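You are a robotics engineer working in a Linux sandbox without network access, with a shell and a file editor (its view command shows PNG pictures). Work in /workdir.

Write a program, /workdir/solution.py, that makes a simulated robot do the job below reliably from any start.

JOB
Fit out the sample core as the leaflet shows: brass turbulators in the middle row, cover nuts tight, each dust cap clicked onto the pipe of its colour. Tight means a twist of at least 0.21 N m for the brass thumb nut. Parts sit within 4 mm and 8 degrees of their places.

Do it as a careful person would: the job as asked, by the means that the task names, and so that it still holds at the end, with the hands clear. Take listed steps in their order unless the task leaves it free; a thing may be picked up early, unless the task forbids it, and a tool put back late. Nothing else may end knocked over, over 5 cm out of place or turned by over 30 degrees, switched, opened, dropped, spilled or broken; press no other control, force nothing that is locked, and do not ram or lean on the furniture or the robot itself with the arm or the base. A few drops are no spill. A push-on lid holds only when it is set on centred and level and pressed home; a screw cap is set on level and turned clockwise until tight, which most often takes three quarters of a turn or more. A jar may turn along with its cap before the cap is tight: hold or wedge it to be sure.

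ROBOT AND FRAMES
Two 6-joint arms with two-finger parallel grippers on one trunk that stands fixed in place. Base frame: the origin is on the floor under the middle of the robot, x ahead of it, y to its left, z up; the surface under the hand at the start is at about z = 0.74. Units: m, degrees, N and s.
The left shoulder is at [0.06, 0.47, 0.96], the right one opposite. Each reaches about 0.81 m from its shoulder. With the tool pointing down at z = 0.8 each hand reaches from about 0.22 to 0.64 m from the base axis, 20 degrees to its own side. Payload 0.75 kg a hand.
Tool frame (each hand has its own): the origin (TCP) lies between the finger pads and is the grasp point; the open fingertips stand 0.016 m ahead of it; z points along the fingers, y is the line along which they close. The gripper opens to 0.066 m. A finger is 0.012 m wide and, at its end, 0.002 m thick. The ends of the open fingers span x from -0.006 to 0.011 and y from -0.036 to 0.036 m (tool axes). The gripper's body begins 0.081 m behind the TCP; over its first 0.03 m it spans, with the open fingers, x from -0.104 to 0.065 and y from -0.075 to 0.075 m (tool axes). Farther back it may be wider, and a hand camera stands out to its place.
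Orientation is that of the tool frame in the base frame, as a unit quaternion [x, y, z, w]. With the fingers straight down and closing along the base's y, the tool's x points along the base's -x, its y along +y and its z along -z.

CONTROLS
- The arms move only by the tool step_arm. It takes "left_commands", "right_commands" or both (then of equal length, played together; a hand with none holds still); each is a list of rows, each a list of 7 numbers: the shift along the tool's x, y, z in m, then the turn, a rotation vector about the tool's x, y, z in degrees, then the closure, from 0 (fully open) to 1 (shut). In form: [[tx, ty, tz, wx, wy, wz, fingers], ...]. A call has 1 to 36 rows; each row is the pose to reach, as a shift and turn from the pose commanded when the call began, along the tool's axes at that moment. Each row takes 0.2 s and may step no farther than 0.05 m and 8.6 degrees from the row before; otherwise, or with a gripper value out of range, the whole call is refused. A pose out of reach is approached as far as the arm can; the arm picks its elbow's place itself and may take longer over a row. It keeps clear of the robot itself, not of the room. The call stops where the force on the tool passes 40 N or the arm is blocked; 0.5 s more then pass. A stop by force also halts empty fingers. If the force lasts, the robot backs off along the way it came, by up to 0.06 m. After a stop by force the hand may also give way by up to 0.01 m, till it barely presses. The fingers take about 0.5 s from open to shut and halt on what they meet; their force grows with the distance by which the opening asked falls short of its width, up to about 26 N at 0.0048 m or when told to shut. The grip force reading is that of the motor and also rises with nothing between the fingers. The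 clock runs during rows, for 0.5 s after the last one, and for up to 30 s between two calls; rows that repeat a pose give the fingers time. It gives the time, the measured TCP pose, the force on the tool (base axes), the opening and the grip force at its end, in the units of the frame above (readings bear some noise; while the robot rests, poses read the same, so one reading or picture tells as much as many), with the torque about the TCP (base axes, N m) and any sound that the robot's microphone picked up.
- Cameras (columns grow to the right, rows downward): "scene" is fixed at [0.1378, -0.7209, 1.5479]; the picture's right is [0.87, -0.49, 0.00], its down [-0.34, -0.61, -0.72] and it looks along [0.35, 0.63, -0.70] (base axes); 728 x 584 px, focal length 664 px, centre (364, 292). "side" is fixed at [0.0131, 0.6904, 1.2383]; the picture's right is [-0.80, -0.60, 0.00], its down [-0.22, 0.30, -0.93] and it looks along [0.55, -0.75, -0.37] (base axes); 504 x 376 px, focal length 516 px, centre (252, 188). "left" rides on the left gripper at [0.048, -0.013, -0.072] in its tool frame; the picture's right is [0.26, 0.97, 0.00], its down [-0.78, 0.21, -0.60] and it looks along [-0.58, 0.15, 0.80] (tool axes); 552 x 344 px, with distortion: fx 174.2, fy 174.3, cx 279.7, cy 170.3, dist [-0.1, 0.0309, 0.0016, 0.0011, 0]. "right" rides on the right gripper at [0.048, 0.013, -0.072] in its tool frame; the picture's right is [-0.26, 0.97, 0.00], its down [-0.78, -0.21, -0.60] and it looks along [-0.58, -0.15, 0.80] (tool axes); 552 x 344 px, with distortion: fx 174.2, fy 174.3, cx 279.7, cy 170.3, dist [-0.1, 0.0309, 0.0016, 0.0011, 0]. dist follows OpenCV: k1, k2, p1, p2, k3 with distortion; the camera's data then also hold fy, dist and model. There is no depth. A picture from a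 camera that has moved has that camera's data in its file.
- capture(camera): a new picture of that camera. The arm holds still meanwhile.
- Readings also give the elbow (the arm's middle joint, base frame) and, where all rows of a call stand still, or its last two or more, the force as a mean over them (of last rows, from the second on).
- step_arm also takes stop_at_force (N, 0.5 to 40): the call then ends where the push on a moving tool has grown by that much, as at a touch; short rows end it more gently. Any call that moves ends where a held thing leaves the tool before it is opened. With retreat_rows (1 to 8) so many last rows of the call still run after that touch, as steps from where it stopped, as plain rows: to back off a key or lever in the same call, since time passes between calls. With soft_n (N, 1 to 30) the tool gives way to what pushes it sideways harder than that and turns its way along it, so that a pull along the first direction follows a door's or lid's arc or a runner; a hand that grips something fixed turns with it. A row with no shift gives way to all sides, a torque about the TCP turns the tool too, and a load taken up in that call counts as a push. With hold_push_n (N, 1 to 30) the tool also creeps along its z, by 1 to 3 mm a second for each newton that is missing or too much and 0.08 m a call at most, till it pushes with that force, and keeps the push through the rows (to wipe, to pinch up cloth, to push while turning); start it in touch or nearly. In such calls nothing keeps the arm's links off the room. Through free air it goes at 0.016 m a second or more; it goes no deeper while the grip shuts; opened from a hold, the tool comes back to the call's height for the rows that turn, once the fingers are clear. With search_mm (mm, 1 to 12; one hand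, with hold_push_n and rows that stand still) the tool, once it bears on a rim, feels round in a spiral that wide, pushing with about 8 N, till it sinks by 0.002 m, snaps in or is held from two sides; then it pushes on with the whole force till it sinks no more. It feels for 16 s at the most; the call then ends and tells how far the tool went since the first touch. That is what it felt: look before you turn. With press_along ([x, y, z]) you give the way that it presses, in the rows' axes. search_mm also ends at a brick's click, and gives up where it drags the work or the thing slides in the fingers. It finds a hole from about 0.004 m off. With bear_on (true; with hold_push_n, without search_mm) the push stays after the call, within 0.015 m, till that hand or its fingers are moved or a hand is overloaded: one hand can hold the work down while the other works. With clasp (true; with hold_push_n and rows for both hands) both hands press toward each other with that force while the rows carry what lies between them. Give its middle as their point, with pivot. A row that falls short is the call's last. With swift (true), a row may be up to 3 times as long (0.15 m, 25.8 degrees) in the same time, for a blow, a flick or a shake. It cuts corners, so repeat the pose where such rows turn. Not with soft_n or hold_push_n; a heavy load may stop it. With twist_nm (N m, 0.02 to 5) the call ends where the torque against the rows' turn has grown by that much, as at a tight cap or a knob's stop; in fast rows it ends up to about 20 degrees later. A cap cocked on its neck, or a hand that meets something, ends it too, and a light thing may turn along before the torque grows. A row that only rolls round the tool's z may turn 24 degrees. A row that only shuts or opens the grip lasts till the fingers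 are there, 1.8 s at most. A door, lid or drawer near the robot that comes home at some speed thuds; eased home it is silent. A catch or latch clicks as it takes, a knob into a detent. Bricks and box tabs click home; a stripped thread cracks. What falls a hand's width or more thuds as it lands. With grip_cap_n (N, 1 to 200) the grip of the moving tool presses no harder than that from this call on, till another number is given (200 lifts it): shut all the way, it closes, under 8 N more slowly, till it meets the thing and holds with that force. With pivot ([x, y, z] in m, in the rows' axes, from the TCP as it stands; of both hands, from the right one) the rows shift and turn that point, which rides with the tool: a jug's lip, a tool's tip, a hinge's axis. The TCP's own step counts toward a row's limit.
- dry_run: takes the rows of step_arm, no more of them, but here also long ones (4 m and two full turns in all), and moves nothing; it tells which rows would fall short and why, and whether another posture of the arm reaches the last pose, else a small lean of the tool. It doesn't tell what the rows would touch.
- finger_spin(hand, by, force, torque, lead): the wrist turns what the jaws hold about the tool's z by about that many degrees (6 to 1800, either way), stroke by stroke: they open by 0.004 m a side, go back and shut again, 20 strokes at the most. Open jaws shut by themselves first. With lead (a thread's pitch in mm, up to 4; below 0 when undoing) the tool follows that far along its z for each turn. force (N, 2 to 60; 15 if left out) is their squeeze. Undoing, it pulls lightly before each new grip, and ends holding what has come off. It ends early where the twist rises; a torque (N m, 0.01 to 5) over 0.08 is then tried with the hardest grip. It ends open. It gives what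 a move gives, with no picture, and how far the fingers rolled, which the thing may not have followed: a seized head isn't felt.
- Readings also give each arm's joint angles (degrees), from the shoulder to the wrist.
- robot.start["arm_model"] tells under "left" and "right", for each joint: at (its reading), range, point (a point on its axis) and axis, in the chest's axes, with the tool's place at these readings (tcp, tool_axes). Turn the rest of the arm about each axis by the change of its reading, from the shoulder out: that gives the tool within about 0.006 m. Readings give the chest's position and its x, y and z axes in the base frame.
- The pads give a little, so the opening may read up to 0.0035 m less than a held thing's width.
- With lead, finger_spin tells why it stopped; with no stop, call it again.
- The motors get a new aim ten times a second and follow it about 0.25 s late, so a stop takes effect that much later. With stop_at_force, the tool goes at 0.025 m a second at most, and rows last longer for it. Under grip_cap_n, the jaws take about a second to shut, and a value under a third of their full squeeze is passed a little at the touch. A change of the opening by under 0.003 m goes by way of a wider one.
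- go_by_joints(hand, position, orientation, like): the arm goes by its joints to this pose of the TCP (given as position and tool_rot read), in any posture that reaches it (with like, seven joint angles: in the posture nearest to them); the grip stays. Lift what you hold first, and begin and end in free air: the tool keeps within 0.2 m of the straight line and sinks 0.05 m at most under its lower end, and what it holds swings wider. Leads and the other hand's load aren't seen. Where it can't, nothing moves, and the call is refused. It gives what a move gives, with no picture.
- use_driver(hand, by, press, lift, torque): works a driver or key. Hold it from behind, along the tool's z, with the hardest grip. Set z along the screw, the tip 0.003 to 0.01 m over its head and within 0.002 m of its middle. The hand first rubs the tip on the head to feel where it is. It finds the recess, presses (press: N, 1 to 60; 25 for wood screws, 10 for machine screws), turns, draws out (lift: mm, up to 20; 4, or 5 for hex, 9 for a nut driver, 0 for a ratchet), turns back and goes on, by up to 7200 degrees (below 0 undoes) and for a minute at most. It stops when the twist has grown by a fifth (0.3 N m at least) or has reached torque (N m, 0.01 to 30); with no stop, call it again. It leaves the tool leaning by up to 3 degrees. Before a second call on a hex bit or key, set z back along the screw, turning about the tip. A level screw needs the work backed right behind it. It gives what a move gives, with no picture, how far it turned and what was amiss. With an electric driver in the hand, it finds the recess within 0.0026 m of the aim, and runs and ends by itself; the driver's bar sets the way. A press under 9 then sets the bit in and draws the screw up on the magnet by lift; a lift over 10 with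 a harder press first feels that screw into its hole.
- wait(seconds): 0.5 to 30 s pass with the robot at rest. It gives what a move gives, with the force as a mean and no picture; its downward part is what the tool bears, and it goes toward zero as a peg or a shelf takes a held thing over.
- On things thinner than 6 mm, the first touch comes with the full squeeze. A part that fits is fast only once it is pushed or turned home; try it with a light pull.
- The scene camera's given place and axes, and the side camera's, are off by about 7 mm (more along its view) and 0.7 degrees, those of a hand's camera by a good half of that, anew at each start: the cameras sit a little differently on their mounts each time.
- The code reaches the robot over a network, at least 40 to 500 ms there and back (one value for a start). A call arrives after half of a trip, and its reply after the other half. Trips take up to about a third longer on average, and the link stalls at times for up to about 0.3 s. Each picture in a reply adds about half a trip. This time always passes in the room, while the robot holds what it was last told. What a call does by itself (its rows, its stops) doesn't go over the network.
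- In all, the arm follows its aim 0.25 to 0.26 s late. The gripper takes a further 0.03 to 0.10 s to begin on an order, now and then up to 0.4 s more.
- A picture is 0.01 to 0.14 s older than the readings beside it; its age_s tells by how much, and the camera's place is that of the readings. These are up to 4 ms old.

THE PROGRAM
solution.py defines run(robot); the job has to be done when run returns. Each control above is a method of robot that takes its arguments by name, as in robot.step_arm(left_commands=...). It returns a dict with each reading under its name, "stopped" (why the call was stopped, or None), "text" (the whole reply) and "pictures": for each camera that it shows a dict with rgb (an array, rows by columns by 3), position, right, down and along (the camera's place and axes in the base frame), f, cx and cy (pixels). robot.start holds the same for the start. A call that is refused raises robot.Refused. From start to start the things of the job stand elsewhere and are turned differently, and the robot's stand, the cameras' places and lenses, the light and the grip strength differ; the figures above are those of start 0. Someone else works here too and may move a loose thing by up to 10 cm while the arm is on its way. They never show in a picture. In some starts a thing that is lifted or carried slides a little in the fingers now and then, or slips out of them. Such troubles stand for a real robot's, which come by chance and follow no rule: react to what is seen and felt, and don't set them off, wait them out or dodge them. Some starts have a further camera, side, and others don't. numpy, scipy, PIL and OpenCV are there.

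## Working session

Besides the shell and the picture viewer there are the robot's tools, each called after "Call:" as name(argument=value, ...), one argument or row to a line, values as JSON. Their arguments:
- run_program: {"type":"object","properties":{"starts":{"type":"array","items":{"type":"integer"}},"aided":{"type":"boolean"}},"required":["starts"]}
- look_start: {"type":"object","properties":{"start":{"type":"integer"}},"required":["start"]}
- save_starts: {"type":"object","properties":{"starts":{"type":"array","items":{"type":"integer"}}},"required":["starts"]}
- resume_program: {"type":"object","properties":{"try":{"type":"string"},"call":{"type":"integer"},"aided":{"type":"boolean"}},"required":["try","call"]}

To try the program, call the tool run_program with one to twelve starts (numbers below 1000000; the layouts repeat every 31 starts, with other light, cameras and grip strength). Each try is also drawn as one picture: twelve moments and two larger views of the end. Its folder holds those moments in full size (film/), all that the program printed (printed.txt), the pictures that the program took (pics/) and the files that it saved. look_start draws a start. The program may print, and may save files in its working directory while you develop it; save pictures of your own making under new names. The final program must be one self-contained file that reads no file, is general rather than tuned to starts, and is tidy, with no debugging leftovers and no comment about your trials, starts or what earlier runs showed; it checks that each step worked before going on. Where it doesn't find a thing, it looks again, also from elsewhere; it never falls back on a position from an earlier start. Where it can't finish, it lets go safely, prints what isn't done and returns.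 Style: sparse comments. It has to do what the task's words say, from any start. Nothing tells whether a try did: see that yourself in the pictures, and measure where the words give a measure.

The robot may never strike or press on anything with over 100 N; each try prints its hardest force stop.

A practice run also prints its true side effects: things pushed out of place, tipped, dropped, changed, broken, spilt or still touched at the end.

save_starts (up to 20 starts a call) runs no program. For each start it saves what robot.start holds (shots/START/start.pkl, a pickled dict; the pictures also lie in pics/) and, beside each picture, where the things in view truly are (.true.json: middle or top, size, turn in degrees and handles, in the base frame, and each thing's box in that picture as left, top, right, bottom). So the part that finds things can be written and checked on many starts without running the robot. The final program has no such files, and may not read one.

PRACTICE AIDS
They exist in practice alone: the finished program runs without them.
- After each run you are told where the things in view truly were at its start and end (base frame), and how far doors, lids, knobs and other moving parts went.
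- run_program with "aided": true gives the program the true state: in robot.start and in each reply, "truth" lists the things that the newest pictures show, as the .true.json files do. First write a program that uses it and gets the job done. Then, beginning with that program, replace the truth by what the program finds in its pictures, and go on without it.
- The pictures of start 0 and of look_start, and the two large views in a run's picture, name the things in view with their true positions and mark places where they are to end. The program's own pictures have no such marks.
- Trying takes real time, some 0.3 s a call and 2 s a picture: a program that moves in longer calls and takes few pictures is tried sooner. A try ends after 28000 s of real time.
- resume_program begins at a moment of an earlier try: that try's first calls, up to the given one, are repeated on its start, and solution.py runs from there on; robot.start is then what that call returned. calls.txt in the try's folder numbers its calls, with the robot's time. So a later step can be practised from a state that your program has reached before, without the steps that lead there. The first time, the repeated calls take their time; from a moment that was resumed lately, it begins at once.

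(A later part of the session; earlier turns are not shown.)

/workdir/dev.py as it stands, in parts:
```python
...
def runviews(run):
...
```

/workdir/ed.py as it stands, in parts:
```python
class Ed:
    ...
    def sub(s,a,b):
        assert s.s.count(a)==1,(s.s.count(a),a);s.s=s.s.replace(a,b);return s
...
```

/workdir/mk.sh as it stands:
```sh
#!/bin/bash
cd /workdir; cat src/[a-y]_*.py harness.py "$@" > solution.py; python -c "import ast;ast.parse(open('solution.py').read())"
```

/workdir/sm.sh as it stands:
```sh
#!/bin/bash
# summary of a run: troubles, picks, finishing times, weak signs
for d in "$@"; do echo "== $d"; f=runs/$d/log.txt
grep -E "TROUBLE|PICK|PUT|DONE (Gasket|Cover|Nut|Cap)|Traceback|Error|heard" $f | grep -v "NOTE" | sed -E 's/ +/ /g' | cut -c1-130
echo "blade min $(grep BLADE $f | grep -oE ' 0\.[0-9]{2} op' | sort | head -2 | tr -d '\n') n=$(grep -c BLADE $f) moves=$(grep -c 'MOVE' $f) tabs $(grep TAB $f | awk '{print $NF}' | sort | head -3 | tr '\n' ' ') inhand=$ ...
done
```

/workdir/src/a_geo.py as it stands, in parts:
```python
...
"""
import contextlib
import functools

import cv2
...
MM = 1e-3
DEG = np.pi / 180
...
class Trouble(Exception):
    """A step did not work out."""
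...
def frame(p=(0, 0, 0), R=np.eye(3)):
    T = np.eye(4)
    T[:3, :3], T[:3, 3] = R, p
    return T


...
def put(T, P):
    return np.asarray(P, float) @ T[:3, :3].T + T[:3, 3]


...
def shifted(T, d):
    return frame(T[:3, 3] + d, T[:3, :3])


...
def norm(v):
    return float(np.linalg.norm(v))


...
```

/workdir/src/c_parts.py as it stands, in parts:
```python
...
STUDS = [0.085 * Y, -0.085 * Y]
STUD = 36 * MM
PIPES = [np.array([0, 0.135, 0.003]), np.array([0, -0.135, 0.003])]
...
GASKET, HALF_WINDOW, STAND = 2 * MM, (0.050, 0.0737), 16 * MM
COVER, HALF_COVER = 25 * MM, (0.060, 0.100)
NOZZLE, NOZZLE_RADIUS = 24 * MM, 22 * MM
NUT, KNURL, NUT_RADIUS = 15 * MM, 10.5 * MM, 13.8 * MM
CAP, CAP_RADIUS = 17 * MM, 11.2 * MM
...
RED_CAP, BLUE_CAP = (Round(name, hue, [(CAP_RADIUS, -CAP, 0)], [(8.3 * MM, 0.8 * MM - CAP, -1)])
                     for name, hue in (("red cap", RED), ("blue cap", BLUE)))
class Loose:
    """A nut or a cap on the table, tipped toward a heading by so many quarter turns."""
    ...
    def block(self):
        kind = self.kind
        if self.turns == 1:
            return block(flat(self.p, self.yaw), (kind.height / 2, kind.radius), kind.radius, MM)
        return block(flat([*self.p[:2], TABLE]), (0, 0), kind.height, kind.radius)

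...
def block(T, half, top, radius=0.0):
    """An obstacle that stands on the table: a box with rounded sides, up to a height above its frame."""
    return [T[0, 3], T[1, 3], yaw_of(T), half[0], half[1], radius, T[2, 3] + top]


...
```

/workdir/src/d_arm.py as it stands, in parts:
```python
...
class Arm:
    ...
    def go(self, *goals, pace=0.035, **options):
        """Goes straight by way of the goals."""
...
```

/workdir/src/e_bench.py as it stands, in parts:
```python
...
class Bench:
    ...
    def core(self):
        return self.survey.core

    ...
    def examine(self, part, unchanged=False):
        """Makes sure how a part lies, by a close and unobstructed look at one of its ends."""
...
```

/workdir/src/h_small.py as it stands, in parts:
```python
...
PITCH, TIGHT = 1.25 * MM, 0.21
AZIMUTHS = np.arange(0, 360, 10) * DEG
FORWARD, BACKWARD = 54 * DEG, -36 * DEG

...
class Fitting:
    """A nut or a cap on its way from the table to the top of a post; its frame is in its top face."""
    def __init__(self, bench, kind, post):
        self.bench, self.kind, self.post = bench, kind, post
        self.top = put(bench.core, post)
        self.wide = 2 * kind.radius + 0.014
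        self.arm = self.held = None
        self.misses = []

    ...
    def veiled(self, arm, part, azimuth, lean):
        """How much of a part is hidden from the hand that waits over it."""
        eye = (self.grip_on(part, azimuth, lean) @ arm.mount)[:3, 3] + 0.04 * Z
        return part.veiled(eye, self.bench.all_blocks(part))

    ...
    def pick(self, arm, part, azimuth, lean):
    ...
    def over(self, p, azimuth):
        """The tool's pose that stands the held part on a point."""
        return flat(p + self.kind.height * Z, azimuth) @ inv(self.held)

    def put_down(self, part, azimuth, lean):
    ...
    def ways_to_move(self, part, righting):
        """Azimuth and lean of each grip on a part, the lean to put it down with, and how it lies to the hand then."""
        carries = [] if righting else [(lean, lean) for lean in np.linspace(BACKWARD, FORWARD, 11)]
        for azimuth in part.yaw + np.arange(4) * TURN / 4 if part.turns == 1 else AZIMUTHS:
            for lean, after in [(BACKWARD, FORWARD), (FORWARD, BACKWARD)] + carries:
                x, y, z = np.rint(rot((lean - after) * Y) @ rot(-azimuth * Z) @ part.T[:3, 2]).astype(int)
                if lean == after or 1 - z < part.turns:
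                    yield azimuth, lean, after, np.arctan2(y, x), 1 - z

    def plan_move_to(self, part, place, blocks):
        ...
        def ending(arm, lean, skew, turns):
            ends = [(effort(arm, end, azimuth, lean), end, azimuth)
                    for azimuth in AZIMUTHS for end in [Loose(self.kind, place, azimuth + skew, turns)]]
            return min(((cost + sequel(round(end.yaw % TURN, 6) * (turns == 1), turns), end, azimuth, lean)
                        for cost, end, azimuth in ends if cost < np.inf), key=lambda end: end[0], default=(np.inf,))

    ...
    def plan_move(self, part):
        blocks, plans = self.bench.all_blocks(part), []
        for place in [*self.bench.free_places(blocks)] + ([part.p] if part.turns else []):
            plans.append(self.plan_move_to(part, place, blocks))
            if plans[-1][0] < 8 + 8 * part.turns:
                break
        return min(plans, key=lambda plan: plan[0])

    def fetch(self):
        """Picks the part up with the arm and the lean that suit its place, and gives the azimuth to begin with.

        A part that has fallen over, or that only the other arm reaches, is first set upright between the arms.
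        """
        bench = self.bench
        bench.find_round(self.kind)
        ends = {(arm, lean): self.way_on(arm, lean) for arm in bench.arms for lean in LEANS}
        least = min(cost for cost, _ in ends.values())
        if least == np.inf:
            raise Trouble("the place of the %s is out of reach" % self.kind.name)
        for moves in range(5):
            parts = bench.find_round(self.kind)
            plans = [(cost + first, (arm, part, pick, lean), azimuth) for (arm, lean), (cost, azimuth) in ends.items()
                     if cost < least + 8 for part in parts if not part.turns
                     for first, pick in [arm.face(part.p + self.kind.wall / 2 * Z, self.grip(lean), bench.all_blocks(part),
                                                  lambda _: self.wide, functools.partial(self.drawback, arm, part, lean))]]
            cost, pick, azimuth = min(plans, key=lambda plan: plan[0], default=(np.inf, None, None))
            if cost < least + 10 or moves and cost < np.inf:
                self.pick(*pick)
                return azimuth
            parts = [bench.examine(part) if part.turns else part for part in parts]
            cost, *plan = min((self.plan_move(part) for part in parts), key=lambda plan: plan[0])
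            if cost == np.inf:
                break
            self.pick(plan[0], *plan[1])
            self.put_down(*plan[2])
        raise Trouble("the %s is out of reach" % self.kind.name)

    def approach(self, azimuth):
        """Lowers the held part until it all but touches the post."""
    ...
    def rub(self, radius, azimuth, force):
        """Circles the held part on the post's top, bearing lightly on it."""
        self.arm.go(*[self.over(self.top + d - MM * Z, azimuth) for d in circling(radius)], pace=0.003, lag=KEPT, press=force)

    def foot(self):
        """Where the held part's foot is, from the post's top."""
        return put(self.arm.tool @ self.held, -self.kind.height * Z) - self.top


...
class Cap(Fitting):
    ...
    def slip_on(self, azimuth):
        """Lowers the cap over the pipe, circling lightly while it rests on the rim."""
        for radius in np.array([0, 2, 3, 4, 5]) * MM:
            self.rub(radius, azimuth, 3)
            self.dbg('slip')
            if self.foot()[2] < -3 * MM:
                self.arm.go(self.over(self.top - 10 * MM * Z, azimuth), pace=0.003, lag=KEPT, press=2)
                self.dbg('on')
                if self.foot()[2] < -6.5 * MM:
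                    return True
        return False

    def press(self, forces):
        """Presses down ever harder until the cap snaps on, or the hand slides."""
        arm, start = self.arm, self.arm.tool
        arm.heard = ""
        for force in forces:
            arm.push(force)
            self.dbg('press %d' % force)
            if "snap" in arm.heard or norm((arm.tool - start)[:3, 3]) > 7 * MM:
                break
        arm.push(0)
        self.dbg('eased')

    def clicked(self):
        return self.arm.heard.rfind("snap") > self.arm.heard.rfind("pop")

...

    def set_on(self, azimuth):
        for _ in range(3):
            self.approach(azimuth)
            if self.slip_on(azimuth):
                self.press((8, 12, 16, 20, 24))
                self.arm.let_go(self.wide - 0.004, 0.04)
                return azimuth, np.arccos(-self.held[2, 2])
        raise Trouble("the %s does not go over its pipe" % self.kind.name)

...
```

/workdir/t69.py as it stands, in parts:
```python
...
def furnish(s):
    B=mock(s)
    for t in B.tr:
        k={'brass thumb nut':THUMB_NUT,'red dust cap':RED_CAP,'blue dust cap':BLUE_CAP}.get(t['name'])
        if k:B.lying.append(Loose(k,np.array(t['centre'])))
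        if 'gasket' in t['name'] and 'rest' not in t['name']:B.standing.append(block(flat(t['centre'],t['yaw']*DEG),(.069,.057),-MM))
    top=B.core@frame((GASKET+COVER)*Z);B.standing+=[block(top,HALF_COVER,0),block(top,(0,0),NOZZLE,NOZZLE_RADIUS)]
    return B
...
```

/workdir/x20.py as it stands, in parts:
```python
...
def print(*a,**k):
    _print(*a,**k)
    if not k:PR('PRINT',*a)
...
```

```bash
cd /workdir; cat src/f_turb.py src/g_plates.py
```

```text
# ---------------------------------------------------------------- turbulators

TIP_GAP = 3.5 * MM
DROPS = np.array([1, 7, 13, 21, 30]) * MM
FLOOR = SHEET + STUD + 0.014
LEANS = [float(lean) for lean in np.arange(6, 67, 3) * DEG]


class Hole:
    """A hole of the rack or the core, and the turbulator that hangs in it."""

    def __init__(self, p, metal=None, yaw=0.0):
        self.p, self.metal, self.yaw = p, metal, yaw

    def block(self):
        return block(flat(self.p, self.yaw), (HALF_TAB - 2 * MM, 0), TAB, 3 * MM)


@functools.cache
def tab_grip(lean):
    """The tool's pose on a tab that lies along x, in the frame of its hole."""
    R = leaning(0, lean)
    P = hand_cloud(0.0, 1)[0]
    low = (P[P[:, 2] > 0] @ R.T)[:, 2].min()
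    return frame(-(R @ PINCH) * (X + Y) + (TIP_GAP - low) * Z, R)


def straddle(skew):
    """The opening that clears a tab which lies askew between the fingers."""
    return 14 * MM + 18 * MM * np.tan(abs(skew))


class Turbulators:
    def __init__(self, bench):
        self.bench = bench
        self.slots = []
        self.tubes = [Hole(put(bench.core, tube)) for tube in TUBES]
        self.along = yaw_of(bench.core) + 90 * DEG

    def read_rack(self):
        view, rack = self.bench.find_rack(), self.bench.rack
        self.slots = [Hole(put(rack, slot), yaw=yaw_of(rack) - 90 * DEG) for slot in SLOTS]
        wood = tone(view, put(rack, [(x, y, 0) for x in np.linspace(-0.085, 0.085, 12) for y in (-0.063, 0.063)]))
        face = np.array([(0, y, z) for y in np.linspace(-8, 8, 5) for z in (7, 9, 11)]) * MM
        for hole, slot in zip(self.slots, SLOTS):
            seen = tone(view, put(rack, slot + face))
            if seen is not None:
                light, yellow = (seen - wood)[[LIGHT, YELLOW]]
                hole.metal = "brass" if yellow > 0.17 else "steel" if max(abs(light), -2 * yellow) > 0.2 else None
        metals = [slot.metal for slot in self.slots]
        if metals.count("brass") < len(MIDDLE_ROW) or metals.count("steel") < len(BACK_ROW + FRONT_ROW):
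            raise Trouble("not all turbulators are in sight")

    def blocks(self, near, but=None):
        return self.bench.fixed_blocks() + [hole.block() for hole in self.slots + self.tubes
                                            if hole.metal and hole is not but and norm(hole.p - near) < 0.19]

    def plan(self, arm, source, target, along=None):
        """Cost, lean and the two azimuths for moving a turbulator; its tab may be wanted along a heading."""
        def skew(azimuth):
            return wrap(azimuth - source.yaw, np.pi)

        def pick_cost(azimuth):
            return (skew(azimuth) / (22 * DEG)) ** 2 if abs(skew(azimuth)) < 42 * DEG else np.inf

        def place_cost(azimuth):
            if along is None:
                return (wrap(azimuth - self.along, np.pi) / (80 * DEG)) ** 2
            return (wrap(azimuth - along, np.pi) / (35 * DEG)) ** 2

        plans = []
        around_source, around_target = self.blocks(source.p), self.blocks(target.p, source)
        for lean in LEANS[3:]:
            grip = tab_grip(lean)
            second, place = min((arm.face(target.p + drop * Z, grip, around_target, lambda _: 8 * MM,
                                          lambda a: place_cost(a) + drop / 0.01, 0.11 - drop) for drop in DROPS[2::2]),
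                                key=lambda option: option[0])
            if second < np.inf:
                first, pick = arm.face(source.p, grip, around_source, lambda a: straddle(skew(a)), pick_cost, 0.11)
                plans.append((first + second + (lean / (50 * DEG)) ** 2, lean, pick, place))
        return min(plans, key=lambda plan: plan[0], default=(np.inf,))

    def pick(self, arm, hole, lean, azimuth):
        """Draws a turbulator from its hole and gives its pose in the tool's frame."""
        goal = flat(hole.p, azimuth) @ tab_grip(lean)
        arm.travel(shifted(goal, 0.024 * Z), FLOOR, straddle(wrap(azimuth - hole.yaw, np.pi)))
        arm.settle(put(inv(goal), hole.p), hole.p, np.array([17, 11, 4, 0]) * MM, 0.8 * MM, 2)
        held = arm.take(flat(hole.p, azimuth), [-BLADE * Z], MM)
        hole.yaw = azimuth
        arm.creep((BLADE + 0.012) * Z, pace=0.012, hold=0)
        return frame(held[:3, 3] * (X + Z), rot(Y * np.arctan2(held[0, 2], held[2, 2])))

    def in_hand(self, arm, held, doubt):
        """Where the blade hangs now; None if the hand is empty."""
        view = arm.look()
        for sigma in (doubt, 3 * doubt):
            T, clear = match(view, blade_model, inv(arm.mount) @ held @ frame(-3 * MM * Z),
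                             np.array([1.2 * sigma, 0.4, 4, 0.3, sigma, 0.5]) * sigmas(MM, DEG), 0.7 * MM, int(300 * sigma))
            if clear > 0.56:
                return arm.mount @ T

    def insert(self, arm, hole, held, azimuth):
        """Lowers the held turbulator into a hole as far as there is room for the hand, and lets go."""
        def at(height):
            return flat(hole.p + height * Z, azimuth) @ inv(held)

        blocks = self.blocks(hole.p)
        drop = min(DROPS[::-1], key=lambda h: arm.strain(at(h)) + arm.crowding(at(h), 8 * MM, blocks) + h / 0.01)
        arm.travel(at(BLADE + 0.018), FLOOR)
        for attempt in range(4):
            seen = self.in_hand(arm, held, 1 + 2 * min(attempt, 1))
            held = held if seen is None else seen
            tip = put(held, -BLADE * Z)
            if tilt_of(arm.tool @ held) > 3 * DEG:
                arm.travel(at(BLADE + 0.018), SHEET + 0.01)
            arm.settle(tip, hole.p, np.array([10, 5]) * MM, 1.0 * MM, 2)
            for depth in np.linspace(12 * MM, BLADE - drop, 3):
                arm.creep(hole.p - depth * Z - put(arm.tool, tip), pace=0.008)
                sunk = hole.p[2] - put(arm.tool, tip)[2]
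                if arm.stopped or sunk < depth - 6 * MM:
                    break
            if sunk > 24 * MM:
                return arm.let_go(8 * MM, 0.03)
            arm.go(shifted(arm.tool, (sunk + 0.018) * Z), pace=0.012)
        raise Trouble("a turbulator does not go in")

    def shows_tab(self, view, hole, around=12):
        """Whether a picture shows a tab in a hole; notes how it is turned."""
        yaws = hole.yaw + np.arange(-around, around + 1, 24) * DEG
        T, clear = max((match(view, tab_model, inv(view.pose) @ flat(hole.p, yaw),
                              np.array([1, 1, 0.5, 0.5, 0.5, 8]) * sigmas(MM, DEG), 0.8 * MM, 100) for yaw in yaws),
                       key=lambda found: found[1])
        if clear > 0.6:
            hole.yaw = yaw_of(view.pose @ T)
        return clear > 0.6

    def filled(self, hole):
        """Looks for a tab in a hole, from several sides if need be."""
        arms = self.bench.arms if hole in self.tubes else [self.bench.left]
        return any(self.shows_tab(self.bench.regard(arm, hole.p, 0.15, swing * DEG), hole, 84)
                   for arm in arms for swing in (0, -25, 25))

    def move(self, arm, source, target, along=None):
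        metal, begun = source.metal, []

        def attempt():
            if begun:
                target.metal, source.metal = (metal if self.filled(hole) else None for hole in (target, source))
                if target.metal and not source.metal:
                    return
            if target.metal or not source.metal:
                raise Trouble("a %s turbulator is lost" % metal)
            cost, *plan = self.plan(arm, source, target, along)
            if cost == np.inf:
                raise Trouble("a turbulator is out of reach")
            begun.append(plan)
            self.carry(arm, source, target, *plan)

        self.bench.persist(attempt)

    def carry(self, arm, source, target, lean, first, second):
        self.bench.call_on(arm)
        held = self.pick(arm, source, lean, first)
        metal, source.metal = source.metal, None
        self.insert(arm, target, held, second)
        target.metal, target.yaw = metal, second

    def route(self, tube, row, metal):
        """The moves that fill a tube; what the left arm cannot reach it leaves in a nearer tube for the right one."""
        left, right = self.bench.arms
        sources = [slot for slot in self.slots if slot.metal == metal]
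        if not sources:
            raise Trouble("no %s turbulator is left" % metal)

        def fetch(target, along=None):
            return min(((self.plan(left, slot, target, along), (left, slot, target, along)) for slot in sources),
                       key=lambda option: option[0][0])

        plan, leg = fetch(tube)
        routes = [(plan[0], [leg])]
        stops = [stop for stop in self.tubes if not stop.metal and stop is not tube
                 and (stop in row or (stop in self.tubes[4:7]) != (metal == "brass"))]
        for stop in stops if plan[0] > 9 else []:
            first, leg = fetch(stop, right.bearing(stop.p))
            if first[0] < np.inf:
                second = self.plan(right, Hole(stop.p, metal, first[3]), tube)
                routes.append((0.6 * (first[0] + second[0]) + (2 if stop in row else 4), [leg, (right, stop, tube)]))
        cost, route = min(routes, key=lambda option: option[0])
        if cost == np.inf:
            raise Trouble("a tube is out of reach")
        return route

    def fill(self, row, metal):
        for tube in row:
            for leg in self.route(tube, row, metal):
                self.move(*leg)
        view = self.bench.regard(self.bench.left, np.mean([tube.p for tube in row], 0), 0.16)
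        if not all(self.shows_tab(view, tube) or self.filled(tube) for tube in row):
            raise Trouble("a tube is seen to be empty")

    def fit(self):
        self.bench.persist(self.read_rack)
        for row, metal in ((self.tubes[:4], "steel"), (self.tubes[4:7], "brass"), (self.tubes[7:], "steel")):
            self.fill(row, metal)
        self.bench.standing += [tube.block() for tube in self.tubes]


# ---------------------------------------------------------------- gasket and cover

LYING = np.array([1, 1, 0.3, 0.1, 0.1, 1])


def tip_grip(point, azimuth, lean, depth):
    """The tool's pose with the pads over a point and the fingertips this far below it."""
    return flat(point - (depth + TIP_GAP) * Z, azimuth) @ tab_grip(lean)


class Plate:
    """A part that goes over the two studs; its frame is in its top face, with the holes on y."""

    def __init__(self, bench):
        self.bench, self.arm = bench, bench.right
        self.T = self.held = None
        self.holes = np.array(STUDS) - self.thick * Z
        self.underside = np.array([(x, y, -self.thick) for x in np.linspace(-0.061, 0.061, 9)
                                   for y in np.linspace(-0.1, 0.1, 15)])

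    def fit_lying(self, view, places):
        fits = [refine(view, self.model, inv(view.pose) @ T, sigmas(4 * MM, 2 * DEG) * LYING) for T in places]
        fit = max(fits, key=lambda f: f.count)
        return levelled(view.pose @ fit.T) if fit.count > 90 and fit.share > 0.68 else None

    def find(self):
        guess = put(self.bench.core, self.near) * (X + Y) + self.rest * Z if self.T is None else self.T[:3, 3]
        for shift, distance in ((0, 0.26), (-0.08 * Y, 0.3), (0.08 * Y, 0.3), (-0.08 * X, 0.33), (0.08 * X, 0.33)):
            view = self.bench.regard(self.arm, guess + shift, distance)
            T = self.fit_lying(view, scan(view, self.model, guess, (0.2, 0.2), np.arange(-90, 90, 4) * DEG, keep=3))
            if T is not None:
                self.T = flat([*T[:2, 3], self.rest], wrap(yaw_of(T), np.pi))
                return
        raise Trouble("the %s is not in sight" % self.name)

    def drawn_in(self, T):
        """The shift toward the shoulder after which the arm can raise the part."""
        inward = -heading(self.arm.bearing(T[:3, 3]))
        return next(s * inward for s in np.arange(0, 0.4, 0.01)
                    if self.arm.burden(shifted(T, s * inward), self.weight) < LIFTABLE or not self.weight)

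    def plan(self):
        arm, place = self.arm, self.bench.core @ frame(self.seat * Z)
        options = [(np.inf, None)]
        for cost, grip in self.grips():
            T = self.T @ grip
            cost += arm.strain(T) + arm.strain(shifted(place @ grip, (STUD + 0.012) * Z))
            if cost < np.inf:
                near = shifted(T, self.drawn_in(T))
                cost += arm.strain(near) + 0.3 * arm.strain(shifted(near, 0.1 * Z)) + apart(T, near, 0.05, 1)
                options.append((cost, grip))
        cost, grip = min(options, key=lambda option: option[0])
        if cost == np.inf:
            raise Trouble("the %s is out of reach" % self.name)
        return grip

    def draw_in(self):
        """Slides the held part nearer, along a free lane; to get there, the elbow lifts it aside."""
        arm, blocks, lanes = self.arm, self.bench.all_blocks(), []
        shift = self.drawn_in(arm.tool)
        for turn in np.arange(0, -45, -3) * DEG:
            swing = flat(arm.chain.shoulder, turn) @ frame(-arm.chain.shoulder)
            swept = [put(swing @ shifted(self.T, t * shift), self.underside) for t in np.linspace(0 if turn else 0.3, 1, 6)]
            lanes.append((min(gaps(np.vstack(swept) + 9 * MM * Z, blocks).min(), 7 * MM) + 0.002 * turn, turn, swing))
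        _, turn, swing = max(lanes, key=lambda lane: lane[0])
        down = arm.tool
        if turn:
            arm.weight, up = self.weight, arm.hoisted(down, 0.028)
            arm.go(up, pace=0.006)
            arm.follow([arm.q - t * np.eye(6)[0] for t in steps_to(-turn, 2 * DEG)], lag=KEPT)
            arm.weight = 0.0
            arm.go(swing @ down, pace=0.005)
        arm.go(swing @ shifted(down, shift), pace=0.008)
        arm.source = arm.tool

    def pick(self):
        arm = self.arm
        self.bench.find_rounds()
        self.find()
        grip = self.plan()
        arm.travel(shifted(self.T @ grip, 0.05 * Z), FLOOR, self.width + 0.016)
        T = appears(arm.look(), self.model, self.T)
        if T is None:
            raise Slipped("the %s has moved" % self.name)
        self.T = levelled(T)
        arm.dock(self.T @ grip, [PINCH], np.array([30, 16, 6, 0]) * MM, 0.8 * MM, 2)
        self.held = arm.take(self.T, self.underside, self.width)
        if norm(self.drawn_in(arm.tool)):
            self.draw_in()
        arm.weight = self.weight
        arm.go(shifted(arm.tool, 0.05 * Z), pace=0.01)

    def in_hand(self):
        """How the part lies in the fingers now."""
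        view, T, sigma = self.arm.look(), inv(self.arm.mount) @ self.held, sigmas(2 * MM, 2 * DEG)
        fit = refine(view, self.held_model, T, sigma, (6, 4, 3, 2, 1.5))
        if fit.share < 0.65:
            moved = search(view, self.held_model, T, np.diag(sigma), 1.5 * MM)
            fit = max(fit, refine(view, self.held_model, moved, sigma, (3, 2, 1.5)), key=lambda f: f.count)
        return self.arm.mount @ fit.T if fit.share > 0.45 else self.held

    def depth(self):
        """How far the higher of the two holes has come down its stud."""
        self.held = self.in_hand()
        return STUD - put(inv(self.bench.core) @ self.arm.tool @ self.held, self.holes)[:, 2].max() - self.hollow

    def at_depth(self, depth, wobble=np.eye(4)):
        return self.bench.core @ frame((STUD + self.thick - self.hollow - depth) * Z) @ wobble @ inv(self.held)

    def thread(self):
        """Lowers the part over the studs, circling lightly and ever wider while it rests on them."""
        arm = self.arm
        for heights, within in ((np.arange(self.hollow + 13 * MM, 8 * MM, -5 * MM), MM), (np.array([6, 4, 2]) * MM, 0.5 * MM)):
            self.held = self.in_hand()
            arm.dock(self.at_depth(0), put(self.held, self.holes), heights, within, 2)
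        turns = np.linspace(0, 4 * np.pi, 21)
        for n, radius in enumerate(np.array([0, 2, 3, 4, 2.5, 5, 3.5, 6, 4.5, 7]) * MM):
            depth = (5 + min(n, 0.5 * n + 1)) * MM
            arm.go(*[self.at_depth(depth, flat(size * heading(a + n), 5 * size * np.sin((1.5 + n % 2) * a)))
                     for a, size in zip(turns, radius * np.sin(turns / 4) ** 2) if radius or not a], pace=0.003, lag=KEPT)
            if self.depth() > 4.2 * MM:
                arm.go(self.at_depth(self.release), pace=0.004, lag=KEPT)
                if self.depth() > self.release - 7 * MM:
                    return True
        return False

    def fit(self):
        arm = self.arm
        self.pick()
        self.held = self.in_hand()
        over = self.at_depth(-0.02 - self.hollow)
        arm.travel(shifted(over, 0.01 * Z - 0.2 * Y - 0.03 * X), over[2, 3] - arm.tool[2, 3] + arm.lowest(arm.tool))
        arm.go(shifted(over, -2 * MM * heading(arm.bearing(over[:3, 3]))), pace=0.025)
        threaded = self.thread()
        arm.let_go(self.width + 0.008, 0.05)
        if not threaded:
            raise Trouble("the %s does not go over the studs" % self.name)


class Gasket(Plate):
    name, near, rest, weight = "gasket", np.array([-0.09, -0.28, 0]), TABLE + STAND + GASKET, 0.0
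    thick = seat = GASKET
    width = HALF_SHEET[1] - HALF_WINDOW[1]
    model = held_model = staticmethod(gasket_model)
    hollow, release = 0.0, 22 * MM

    def grips(self):
        for along in np.array([0, -12, -24, -36]) * MM:
            for lean in np.arange(0, 53, 3) * DEG:
                yield ((along / 0.03) ** 2 + (lean / (40 * DEG)) ** 2,
                       tip_grip(np.array([along, self.width / 2 - HALF_SHEET[1], 0]), 0, lean, 7 * MM))

    def fit(self):
        super().fit()
        self.bench.standing.append(block(self.T, (0.069, 0.057), -GASKET))


class Cover(Plate):
    name, near, rest, weight = "cover", np.array([0.12, -0.28, 0]), TABLE + COVER, 0.45
    thick, seat = COVER, GASKET + COVER
    width = 2 * NOZZLE_RADIUS
    model = staticmethod(cover_model)
    held_model = staticmethod(functools.partial(cover_model, hue=ANY))
    hollow, release = 20.5 * MM, 16 * MM

    def grips(self):
        for azimuth in np.arange(-10, 81, 5) * DEG:
            for lean in np.arange(15, 59, 3) * DEG:
                yield (lean / (40 * DEG)) ** 2, tip_grip(5 * MM * heading(azimuth) * np.sin(lean), azimuth, lean, -5 * MM)

    def fit(self):
        super().fit()
        top = self.bench.core @ frame(self.seat * Z)
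        self.bench.standing += [block(top, HALF_COVER, 0), block(top, (0, 0), NOZZLE, NOZZLE_RADIUS)]
        self.bench.floor = top[2, 3] + NOZZLE + 0.014
```

```bash
cd /workdir; ./sm.sh 040_start19 | tail -12; grep -n "NOTE" runs/040_start19/log.txt | tail -32 | cut -c1-200; cat x21.py; ls runs | tail -5
```

```text
[675] DONE Nut t 1406.7 []
[677] PICK red cap left [471.28 72.06 748.5 ] t0 yaw -0 lean 48 az 16
[705] >> step_arm None ['heard: snap']
[710] DONE Cap t 1456.6 []
[712] PICK blue cap right [395.17 24.49 748.5 ] t0 yaw -0 lean 15 az 56
[796] TROUBLE Trouble('the blue cap is on its pipe, but no click was heard')
[798] PRINT Trying again: the blue cap is on its pipe, but no click was heard
[816] TROUBLE Trouble('the blue cap is on its pipe, but no click was heard')
[818] PRINT Trying again: the blue cap is on its pipe, but no click was heard
[836] TROUBLE Trouble('the blue cap is on its pipe, but no click was heard')
[838] PRINT blue cap: the blue cap is on its pipe, but no click was heard
blade min  0.73 op 0.79 op n=12 moves=12 tabs 0.78 0.79 0.87  inhand=13 first=2 slip=12
769:[743] NOTE slip [-0.82 -1.02 -1.4 ] op 22.1 Fo [-1. -2.  1.] M [0.02, -0.16, 0.01] lag [ 0.46  0.25 -0.41] []
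779:[752] NOTE docked [-0.02 -0.02  2.01] op 22.1 Fo [2. 1. 2.] M [-0.04, 0.17, 0.0] lag [ 0.05 -0.2   0.03] []
781:[754] NOTE slip [-0.75 -0.35 -1.4 ] op 22.1 Fo [-5. -3.  1.] M [0.08, -0.05, 0.01] lag [ 0.08 -0.18  0.03] []
783:[756] NOTE slip [-0.03 -0.13 -2.43] op 22.1 Fo [0. 0. 3.] M [-0.03, 0.08, 0.03] lag [ 0.2   0.18 -0.24] []
785:[758] NOTE slip [-0.34 -0.49 -2.41] op 22.1 Fo [-6. -4.  1.] M [0.08, -0.23, 0.03] lag [-0.1   0.79  0.1 ] []
787:[760] NOTE slip [-0.59  0.13 -1.76] op 22.1 Fo [-5. -3.  1.] M [0.06, -0.2, -0.03] lag [ 0.03  0.51 -0.03] []
789:[762] NOTE slip [ 0.61  0.06 -3.78] op 22.1 Fo [-3. -2. -0.] M [0.07, -0.31, 0.01] lag [0.05 0.47 0.24] []
791:[764] NOTE on [ 0.76  0.29 -8.52] op 22.1 Fo [ 2. -0.  3.] M [-0.09, 0.12, 0.03] lag [-0.11 -0.28  0.36] []
793:[766] NOTE press 8 [  0.27  -0.37 -10.69] op 22.1 Fo [10.  6.  3.] M [0.08, 0.06, -0.03] lag [ 0.21  0.67 -0.35] []
795:[768] NOTE press 12 [  0.34  -0.19 -13.12] op 22.1 Fo [10.  5.  5.] M [0.08, 0.03, 0.01] lag [ 0.05  0.99 -0.25] []
797:[770] NOTE press 16 [  0.83  -0.08 -14.64] op 22.1 Fo [ 4.  2. 11.] M [0.2, -0.13, 0.01] lag [-0.26  0.72  0.17] []
799:[772] NOTE press 20 [  1.16   0.2  -14.97] op 22.1 Fo [ 3.  1. 17.] M [0.2, -0.13, -0.01] lag [-0.26  0.84  0.03] []
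801:[774] NOTE press 24 [  1.25   0.13 -15.28] op 22.1 Fo [ 4.  2. 22.] M [0.19, -0.18, 0.0] lag [-0.33  0.93  0.15] []
803:[776] NOTE eased [  1.26   0.2  -15.43] op 22.1 Fo [-2. -2.  3.] M [0.11, 0.12, 0.0] lag [ 0.2  -0.14 -0.45] []
812:[785] NOTE press 10 [-0.28 -1.29 -5.18] op 0.2 Fo [ 4.  1. 14.] M [0.06, 0.03, 0.0] lag [ 0.03  0.57 -0.1 ] []
814:[787] NOTE press 16 [-0.32 -1.32 -5.07] op 0.2 Fo [ 3.  1. 16.] M [0.18, -0.15, -0.09] lag [-0.18  0.94 -0.04] []
816:[789] NOTE press 22 [-0.27 -1.21 -5.13] op 0.2 Fo [ 9.  4. 22.] M [-0.06, 0.19, -0.06] lag [-0.32  0.58 -0.01] []
818:[791] NOTE press 28 [-0.46 -1.18 -4.91] op 0.2 Fo [ 4.  2. 22.] M [0.15, -0.25, -0.04] lag [-0.46  0.87  0.24] []
820:[793] NOTE press 34 [-0.52 -1.21 -4.96] op 0.2 Fo [ 7.  4. 26.] M [0.14, -0.1, -0.1] lag [-0.33  0.94 -0.1 ] []
822:[795] NOTE eased [-0.35 -1.25 -5.09] op 0.2 Fo [3. 1. 4.] M [-0.13, 0.27, 0.01] lag [ 0.29 -0.1  -0.22] []
834:[805] NOTE press 10 [ 0.44 -0.26 -4.96] op 0.2 Fo [ 4.  3. 14.] M [-0.02, 0.21, 0.0] lag [-0.04  0.58 -0.06] []
836:[807] NOTE press 16 [ 0.34 -0.12 -4.93] op 0.2 Fo [ 5.  4. 16.] M [0.12, -0.12, -0.05] lag [-0.14  0.97 -0.09] []
838:[809] NOTE press 22 [ 0.44 -0.18 -5.08] op 0.2 Fo [11.  4. 22.] M [-0.01, 0.22, -0.04] lag [-0.31  0.76  0.02] []
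840:[811] NOTE press 28 [ 0.41 -0.2  -5.08] op 0.2 Fo [12.  6. 26.] M [-0.05, 0.23, -0.04] lag [-0.23  0.93  0.  ] []
842:[813] NOTE press 34 [ 0.56 -0.08 -5.34] op 0.2 Fo [14.  7. 30.] M [0.05, 0.11, -0.1] lag [-0.42  1.02  0.04] []
844:[815] NOTE eased [ 0.71 -0.25 -4.75] op 0.2 Fo [-2. -2.  3.] M [-0.03, 0.11, 0.03] lag [ 0.2  -0.2  -0.19] []
856:[825] NOTE press 10 [-1.19 -0.04 -4.96] op 0.2 Fo [ 7.  4. 14.] M [-0.02, 0.22, 0.0] lag [-0.12  0.11  0.  ] []
858:[827] NOTE press 16 [-0.97  0.08 -5.09] op 0.2 Fo [ 7.  4. 18.] M [-0.05, 0.24, -0.02] lag [-0.15  0.57 -0.12] []
860:[829] NOTE press 22 [-1.06  0.02 -5.16] op 0.2 Fo [ 9.  5. 22.] M [-0.03, 0.19, 0.0] lag [-0.33  0.56  0.05] []
862:[831] NOTE press 28 [-1.15  0.2  -5.04] op 0.2 Fo [13.  7. 27.] M [0.0, 0.25, -0.08] lag [-0.32  1.32  0.07] []
864:[833] NOTE press 34 [-1.07  0.17 -5.06] op 0.2 Fo [13.  6. 31.] M [-0.08, 0.23, -0.08] lag [-0.44  1.04  0.1 ] []
866:[835] NOTE eased [-0.95  0.04 -4.85] op 0.2 Fo [7. 3. 4.] M [-0.16, 0.16, 0.05] lag [ 0.13  0.31 -0.15] []
def body(robot):
    L=_pk.load(open('/workdir/runs/040_start19/log.pkl','rb'))
    B=Bench.__new__(Bench);a=Arm(robot,'right');B.arms=[a];B.survey=Survey([a,a]);B.survey.core=L['core'];_BENCH.append(B)
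    a.offset=L['arms']['right']['offset'];a.mount=L['arms']['right']['mount'];a.closure=1.
    T=a.tool
    def nt(w):
        a.look();PR('N',w,(a.tool-T)[:3,3]*1e3,a.force,'op %.1f'%(a.opening*1e3),a.heard);a.heard=''
    for rep in range(2):
        for h in range(2,15,2):
            a.go(shifted(T,h*MM*Z),pace=.003,hold=1);nt('up %d'%h)
        a.go(shifted(T,7*MM*Z),pace=.003,hold=1);nt('down')
        for f in(4,8,12,16,20,24,0):
            a.push(f);nt('push %d'%f)
run=_wrap(body)
040_start29
040_start3
040_start5
040_start7
041_start19
```

```bash
cd /workdir; grep -E "^\[[0-9]+\] N |heard" runs/041_start19/log.txt | cut -c1-170
```

```text
[5] N up 2 [-0.27  0.04 -0.04] [ 4.8  1.9 -7. ] op 22.0 
[6]    >> step_arm None ['heard: pop']
[7] N up 4 [0.26 0.29 2.81] [ 5.4  3.5 -1.9] op 22.0 heard: pop
[9] N up 6 [0.24 0.15 3.27] [ 3.5  1.8 -3.7] op 22.0 
[11] N up 8 [-0.16  0.13  5.91] [ 0.7  0.8 -3.8] op 22.0 
[13] N up 10 [ 0.09 -0.04  8.19] [ 1.7  0.6 -2.8] op 22.0 
[15] N up 12 [0.07 0.07 8.98] [ 0.8 -0.6 -4.1] op 22.0 
[17] N up 14 [ 0.55  0.29 13.24] [ 2.5  1.5 -4.2] op 22.0 
[19] N down [ 3.27  1.77 13.76] [-4.8 -3.4  3.9] op 22.0 
[21] N push 4 [ 3.2   1.88 13.69] [2.4 2.2 4.5] op 22.0 
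[23] N push 8 [ 3.16  1.88 13.58] [ 2.7  1.7 10.8] op 22.0 
[25] N push 12 [ 3.04  2.   13.47] [-0.2 -0.6 10.8] op 22.0 
[27] N push 16 [ 3.27  2.14 12.87] [ 2.6  0.4 13.5] op 22.0 
[28]    >> step_arm None ['heard: snap']
[29] N push 20 [-0.5  -0.33 -0.35] [7.1 3.2 6. ] op 21.7 heard: snap
[31] N push 24 [-0.21 -0.45 -0.56] [ 0.6  0.7 16.6] op 21.6 
[33] N push 0 [-0.27 -0.37 -0.64] [-3.9 -2.3 -4.5] op 21.6 
[35] N up 2 [-0.04 -0.34 -0.81] [ 6.2  3.9 -5.4] op 21.6 
[36]    >> step_arm None ['heard: pop']
[37] N up 4 [ 0.12 -0.08  2.45] [ 4.7  2.3 -2.5] op 21.6 heard: pop
[39] N up 6 [ 0.13 -0.16  2.69] [ 7.   4.5 -3.1] op 21.6 
[41] N up 8 [ 0.13 -0.04  5.17] [ 1.1  1.2 -3.8] op 21.6 
[43] N up 10 [-0.19  0.15  6.9 ] [ 1.3 -0.6 -4. ] op 21.6 
[45] N up 12 [-0.28  0.24  8.77] [-1.1 -1.  -4. ] op 21.6 
[47] N up 14 [-0.01 -0.15  9.65] [-2.5  0.5 -3.6] op 21.6 
[49] N down [0.31 0.07 9.72] [-1.8 -1.4  3.4] op 21.6 
[51] N push 4 [ 0.02 -0.04  9.23] [-2.4 -0.8  0.8] op 21.6 
[53] N push 8 [-0.93 -0.54  7.53] [0.8 0.7 2.9] op 21.6 
[55] N push 12 [-1.28 -0.65  4.03] [6.3 3.4 4.5] op 21.6 
[57] N push 16 [-0.95 -0.86  0.49] [4.2 1.6 8.9] op 21.6 
[58]    >> step_arm None ['heard: snap']
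[59] N push 20 [-0.7  -0.57 -0.57] [ 5.7  2.9 16.5] op 21.6 heard: snap
[61] N push 24 [-0.65 -0.74 -1.  ] [ 2.4  1.5 18.1] op 21.6 
[63] N push 0 [-0.82 -0.68 -1.03] [-4.  -1.3 -3.2] op 22.0 
```

```bash
cd /workdir; cat ed.py; cat > e1.py <<'EOF'
from ed import Ed
with Ed('a_geo.py') as e:
    e.sub("import contextlib\n","import contextlib\nimport copy\n")
with Ed('h_small.py') as e:
    e.sub("AZIMUTHS = np.arange(0, 360, 10) * DEG\n","")
    e.sub("        self.wide = 2 * kind.radius + 0.014\n","        self.wide, self.azimuths = 2 * kind.radius + 0.014, np.arange(0, 360, 10) * DEG\n")
    e.sub("[(lean, lean) for lean in np.linspace(BACKWARD, FORWARD, 11)]","[(lean, lean) for lean in np.arange(BACKWARD, 64 * DEG, 0.9 * self.azimuths[1])]")
    e.sub("if part.turns == 1 else AZIMUTHS:","if part.turns == 1 else self.azimuths:")
    e.sub("for azimuth in AZIMUTHS for end in","for azimuth in self.azimuths for end in")
    e.sub('''    def fetch(self):
''','''    def ferry(self, parts):
        """Moves one of the parts to a roomy place; in a tight spot the fingers open less and grip higher."""
        snug, plans = copy.copy(self), []
        snug.wide, snug.depth, snug.azimuths = self.wide - 6 * MM, self.depth - 3.5 * MM, np.arange(0, 360, 5) * DEG
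        for mover in (self, snug):
            plans += [(cost + 2 * (mover is snug), mover, plan) for cost, *plan in map(mover.plan_move, parts)]
            cost, mover, plan = min(plans, key=lambda plan: plan[0])
            if cost < 10 + 8 * parts[0].turns:
                break
        if cost == np.inf:
            raise Trouble("the %s is out of reach" % self.kind.name)
        mover.pick(plan[0], *plan[1])
        mover.put_down(*plan[2])

    def fetch(self):
''')
    e.sub('''            parts = [bench.examine(part) if part.turns else part for part in parts]
            cost, *plan = min((self.plan_move(part) for part in parts), key=lambda plan: plan[0])
            if cost == np.inf:
                break
            self.pick(plan[0], *plan[1])
            self.put_down(*plan[2])
        raise Trouble("the %s is out of reach" % self.kind.name)
''','''            self.ferry([bench.examine(part) if part.turns else part for part in parts])
        raise Trouble("the %s does not come to stand within reach" % self.kind.name)
''')
    e.sub('''        for radius in np.array([0, 2, 3, 4, 5]) * MM:
            self.rub(radius, azimuth, 3)
''','''        for radius, force in ((0, 3), (2, 3.5), (3, 4.5), (4, 5.5), (5, 6.5)):
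            self.rub(radius * MM, azimuth, force)
''')
    e.sub("norm((arm.tool - start)[:3, 3]) > 7 * MM","norm((arm.tool - start)[:3, 3]) > 9 * MM")
    e.sub('''    def set_on(self, azimuth):
        for _ in range(3):
            self.approach(azimuth)
            if self.slip_on(azimuth):
                self.press((8, 12, 16, 20, 24))
''','''    def press_home(self, azimuth):
        """Presses the held cap on; where no click is heard, it is drawn back a little and pressed again."""
        for again in range(3):
            for depth in (4, 10) if again else ():
                self.arm.go(self.over(self.top - depth * MM * Z, azimuth), pace=0.003)
                self.dbg('again')
            self.press((8, 12, 16, 20, 24))
            if self.clicked():
                break

    def set_on(self, azimuth):
        for _ in range(3):
            self.approach(azimuth)
            if self.slip_on(azimuth):
                self.press_home(azimuth)
''')
EOF
python e1.py; cat src/[a-y]_*.py > /dev/null; cat mock.py | head -40; cat x19.py
```

```text
class Ed:
    def __init__(s,p):s.p='/workdir/src/'+p;s.s=open(s.p).read()
    def sub(s,a,b):
        assert s.s.count(a)==1,(s.s.count(a),a);s.s=s.s.replace(a,b);return s
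    def cut(s,a,b,new):
        i=s.s.index(a);j=s.s.index(b,i) if b else len(s.s);s.s=s.s[:i]+new+s.s[j:];return s
    def __enter__(s):return s
    def __exit__(s,t,*a):
        if t is None:open(s.p,'w').write(s.s)
from dev import *
CORES=pickle.load(open('/workdir/cores.pkl','rb'))
def mock(s):
    st=start(s);B=Bench.__new__(Bench);arms=[]
    for side in('left','right'):
        a=Arm.__new__(Arm);a.side=side;a.sign=1 if side=='left' else -1
        a.chain=Chain(st['arm_model'][side],np.round(st['chest position'],2));a.offset=np.zeros(6);a.weight=0
        c=hand_cloud(OPEN,a.sign)[0];a.hull=c[ConvexHull(c).vertices];a.load=np.zeros((0,3));arms.append(a)
    B.left,B.right=B.arms=arms;B.survey=Survey(arms);x,y,w=CORES[s];B.survey.core=flat([x,y,SHEET],w*DEG)
    B.lying=[];B.wanted=[THUMB_NUT,THUMB_NUT,RED_CAP,BLUE_CAP];B.standing=[];B.busy=None;B.floor=SHEET+STUD+.014
    tr=truth(s);tb=[t for t in tr if 'turb' in t['name']];P=np.array([t['centre'][:2] for t in tb])
    best=(9,)
    for yaw in np.arange(-50,51,.5)*DEG:
        S=put(flat(0,yaw),SLOTS)[:,:2]
        for k in range(12):
            o=P[0]-S[k];d=np.linalg.norm(P[:,None]-(S+o),axis=2);e=d.min(1).mean()
            if e<best[0]:best=(e,yaw,o,d.argmin(1))
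    B.rack=flat([*best[2],SHEET],best[1]);B.metals=[None]*12
    for t,k in zip(tb,best[3]):B.metals[k]=t['name'].split()[0]
    B.tr=tr
    return B
if __name__=='__main__':
    for s in range(31):
        B=mock(s);print(s,B.core[:2,3],B.rack[:2,3],'%.0f'%(yaw_of(B.rack)/DEG),''.join((m or '.')[0] for m in B.metals))
def body(robot):
    B=Bench(robot);L,R=B.arms
    B.calibrate(R);B.calibrate(L);B.find_rack()
    G=Gasket(B);G.find();B.standing.append(block(G.T,HALF_SHEET,0));C=Cover(B);C.find();B.standing+=[block(C.T,HALF_COVER,0),block(C.T,(0,0),NOZZLE,NOZZLE_RADIUS)]
    B.find_rounds()
    rng=np.random.default_rng(int(robot.start['left_position'][0]*1e4))
    def move(F,part):
        cost,*plan=F.plan_move(part);PR('COST %.1f'%cost)
        if cost==np.inf:raise Trouble('no plan')
        F.pick(plan[0],*plan[1]);F.put_down(*plan[2]);F.arm.look();PR('  truth',TR(robot,F.kind.name.split()[-1]));return plan[2][0]
    for kind in(RED_CAP,THUMB_NUT,BLUE_CAP,THUMB_NUT):
        F=Fitting(B,kind,PIPES[0]);F.depth=10.5*MM if kind is THUMB_NUT else 9*MM
        def right():
            while True:
                part=max(B.find_round(kind),key=lambda p:p.turns)
                if not part.turns:return
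                part=B.examine(part)
                if part.turns:move(F,part)
        def drop():
            part=B.find_round(kind)[0];c,az,arm,lean=min(((*a.face(part.p+kind.wall/2*Z,F.grip(l),B.all_blocks(part),lambda _:F.wide),a,l) for a in B.arms for l in(54*DEG,45*DEG)),key=lambda o:o[0])
            if c==np.inf:raise Trouble('no drop')
            F.pick(arm,part,az,lean);T=arm.tool;c=put(T,PAD);R=leaning(az,lean-rng.uniform(50,75)*DEG)
            goal=frame(c-R@PAD-.01*Z,R)
            try:
                if arm.strain(goal)<20:arm.go(goal)
            except Trouble:
                R=leaning(az,lean-50*DEG)
                with contextlib.suppress(Trouble):arm.travel(frame(c-R@PAD-.01*Z,R),TABLE)
            arm.let_go(.05,.03);PR('DROPPED')
        try:
            B.persist(drop);B.persist(right);PR('RIGHTED',TR(robot,kind.name.split()[-1]))
        except Trouble as e:PR('FAILED',e)
run=_wrap(body)
```

```bash
cd /workdir; cat > e2.py <<'EOF'
from ed import Ed
with Ed('h_small.py') as e:
    e.sub('''    def press_home(self, azimuth):''','''    def press_home(self):''')
    e.sub('''            for depth in (4, 10) if again else ():
                self.arm.go(self.over(self.top - depth * MM * Z, azimuth), pace=0.003)
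''','''            if again:
                self.arm.go(shifted(self.arm.tool, min(8 * MM, -5 * MM - self.foot()[2]) * Z), pace=0.003)
''')
    e.sub("self.press_home(azimuth)","self.press_home()")
EOF
python e2.py; head -12 dev.py; cat > t79.py <<'EOF'
from t69 import *
L,V=runviews('040_start29');B=furnish(29);B.survey.core=L['core'];B.rack=shifted(B.rack,np.array([.006,0,0]))
B.standing=B.standing[:1];top=B.core@frame((GASKET+COVER)*Z);B.standing+=[block(top,HALF_COVER,0),block(top,(0,0),NOZZLE,NOZZLE_RADIUS)]
B.standing.append(block(frame(put(B.core,PIPES[0])),(0,0),5*MM,CAP_RADIUS));B.standing+=[block(frame(put(B.core,s+STUD*Z)),(0,0),7*MM,NUT_RADIUS) for s in STUDS]
for a in B.arms:a.mount=L['arms'][a.side]['mount']
part=Loose(BLUE_CAP,np.array([.5023,.1203,0]));B.lying=[part]
F=Fitting(B,BLUE_CAP,PIPES[1]);F.depth=9*MM
Fitting.pick=lambda s,arm,p,az,lean:print('pick',arm.side,s.wide,s.depth,az/DEG,lean/DEG,s.veiled(arm,p,az,lean))
Fitting.put_down=lambda s,p,az,lean:print('put',p.p,az/DEG,lean/DEG)
_pm=Fitting.plan_move
def pm(s,p):
    t=time.time();r=_pm(s,p);print('cost',r[0],time.time()-t);return r
Fitting.plan_move=pm
F.ferry([part])
EOF
python t79.py
```

```text
import pickle,json,glob,os,sys,time
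import numpy as np,cv2
from mont import mont
np.set_printoptions(precision=2,suppress=True,linewidth=220)
for _f in sorted(glob.glob('/workdir/src/[a-y]_*.py')): exec(compile(open(_f).read(),_f,'exec'))
def start(s): return pickle.load(open(f'/workdir/shots/{s}/start.pkl','rb'))
def truth(s):
    T={}
    for c in ('scene','side','left','right'):
        for t in json.load(open(f'/workdir/shots/{s}/pics/000_{c}.true.json'))['things']: T[(t['name'],tuple(t['centre']))]=t
    return list(T.values())
def draw(view,items,k=2,gamma=.8,crop=None):
cost inf 1.165018081665039
cost 3.109331495650185 1.309258222579956
pick left 0.030400000000000003 0.005500000000000001 305.0 13.5 0.0
put [ 0.29 -0.04  0.75] 0.0 13.5
```

```bash
cd /workdir; ./mk.sh x12.py x20.py
```

```text
(no output)
```

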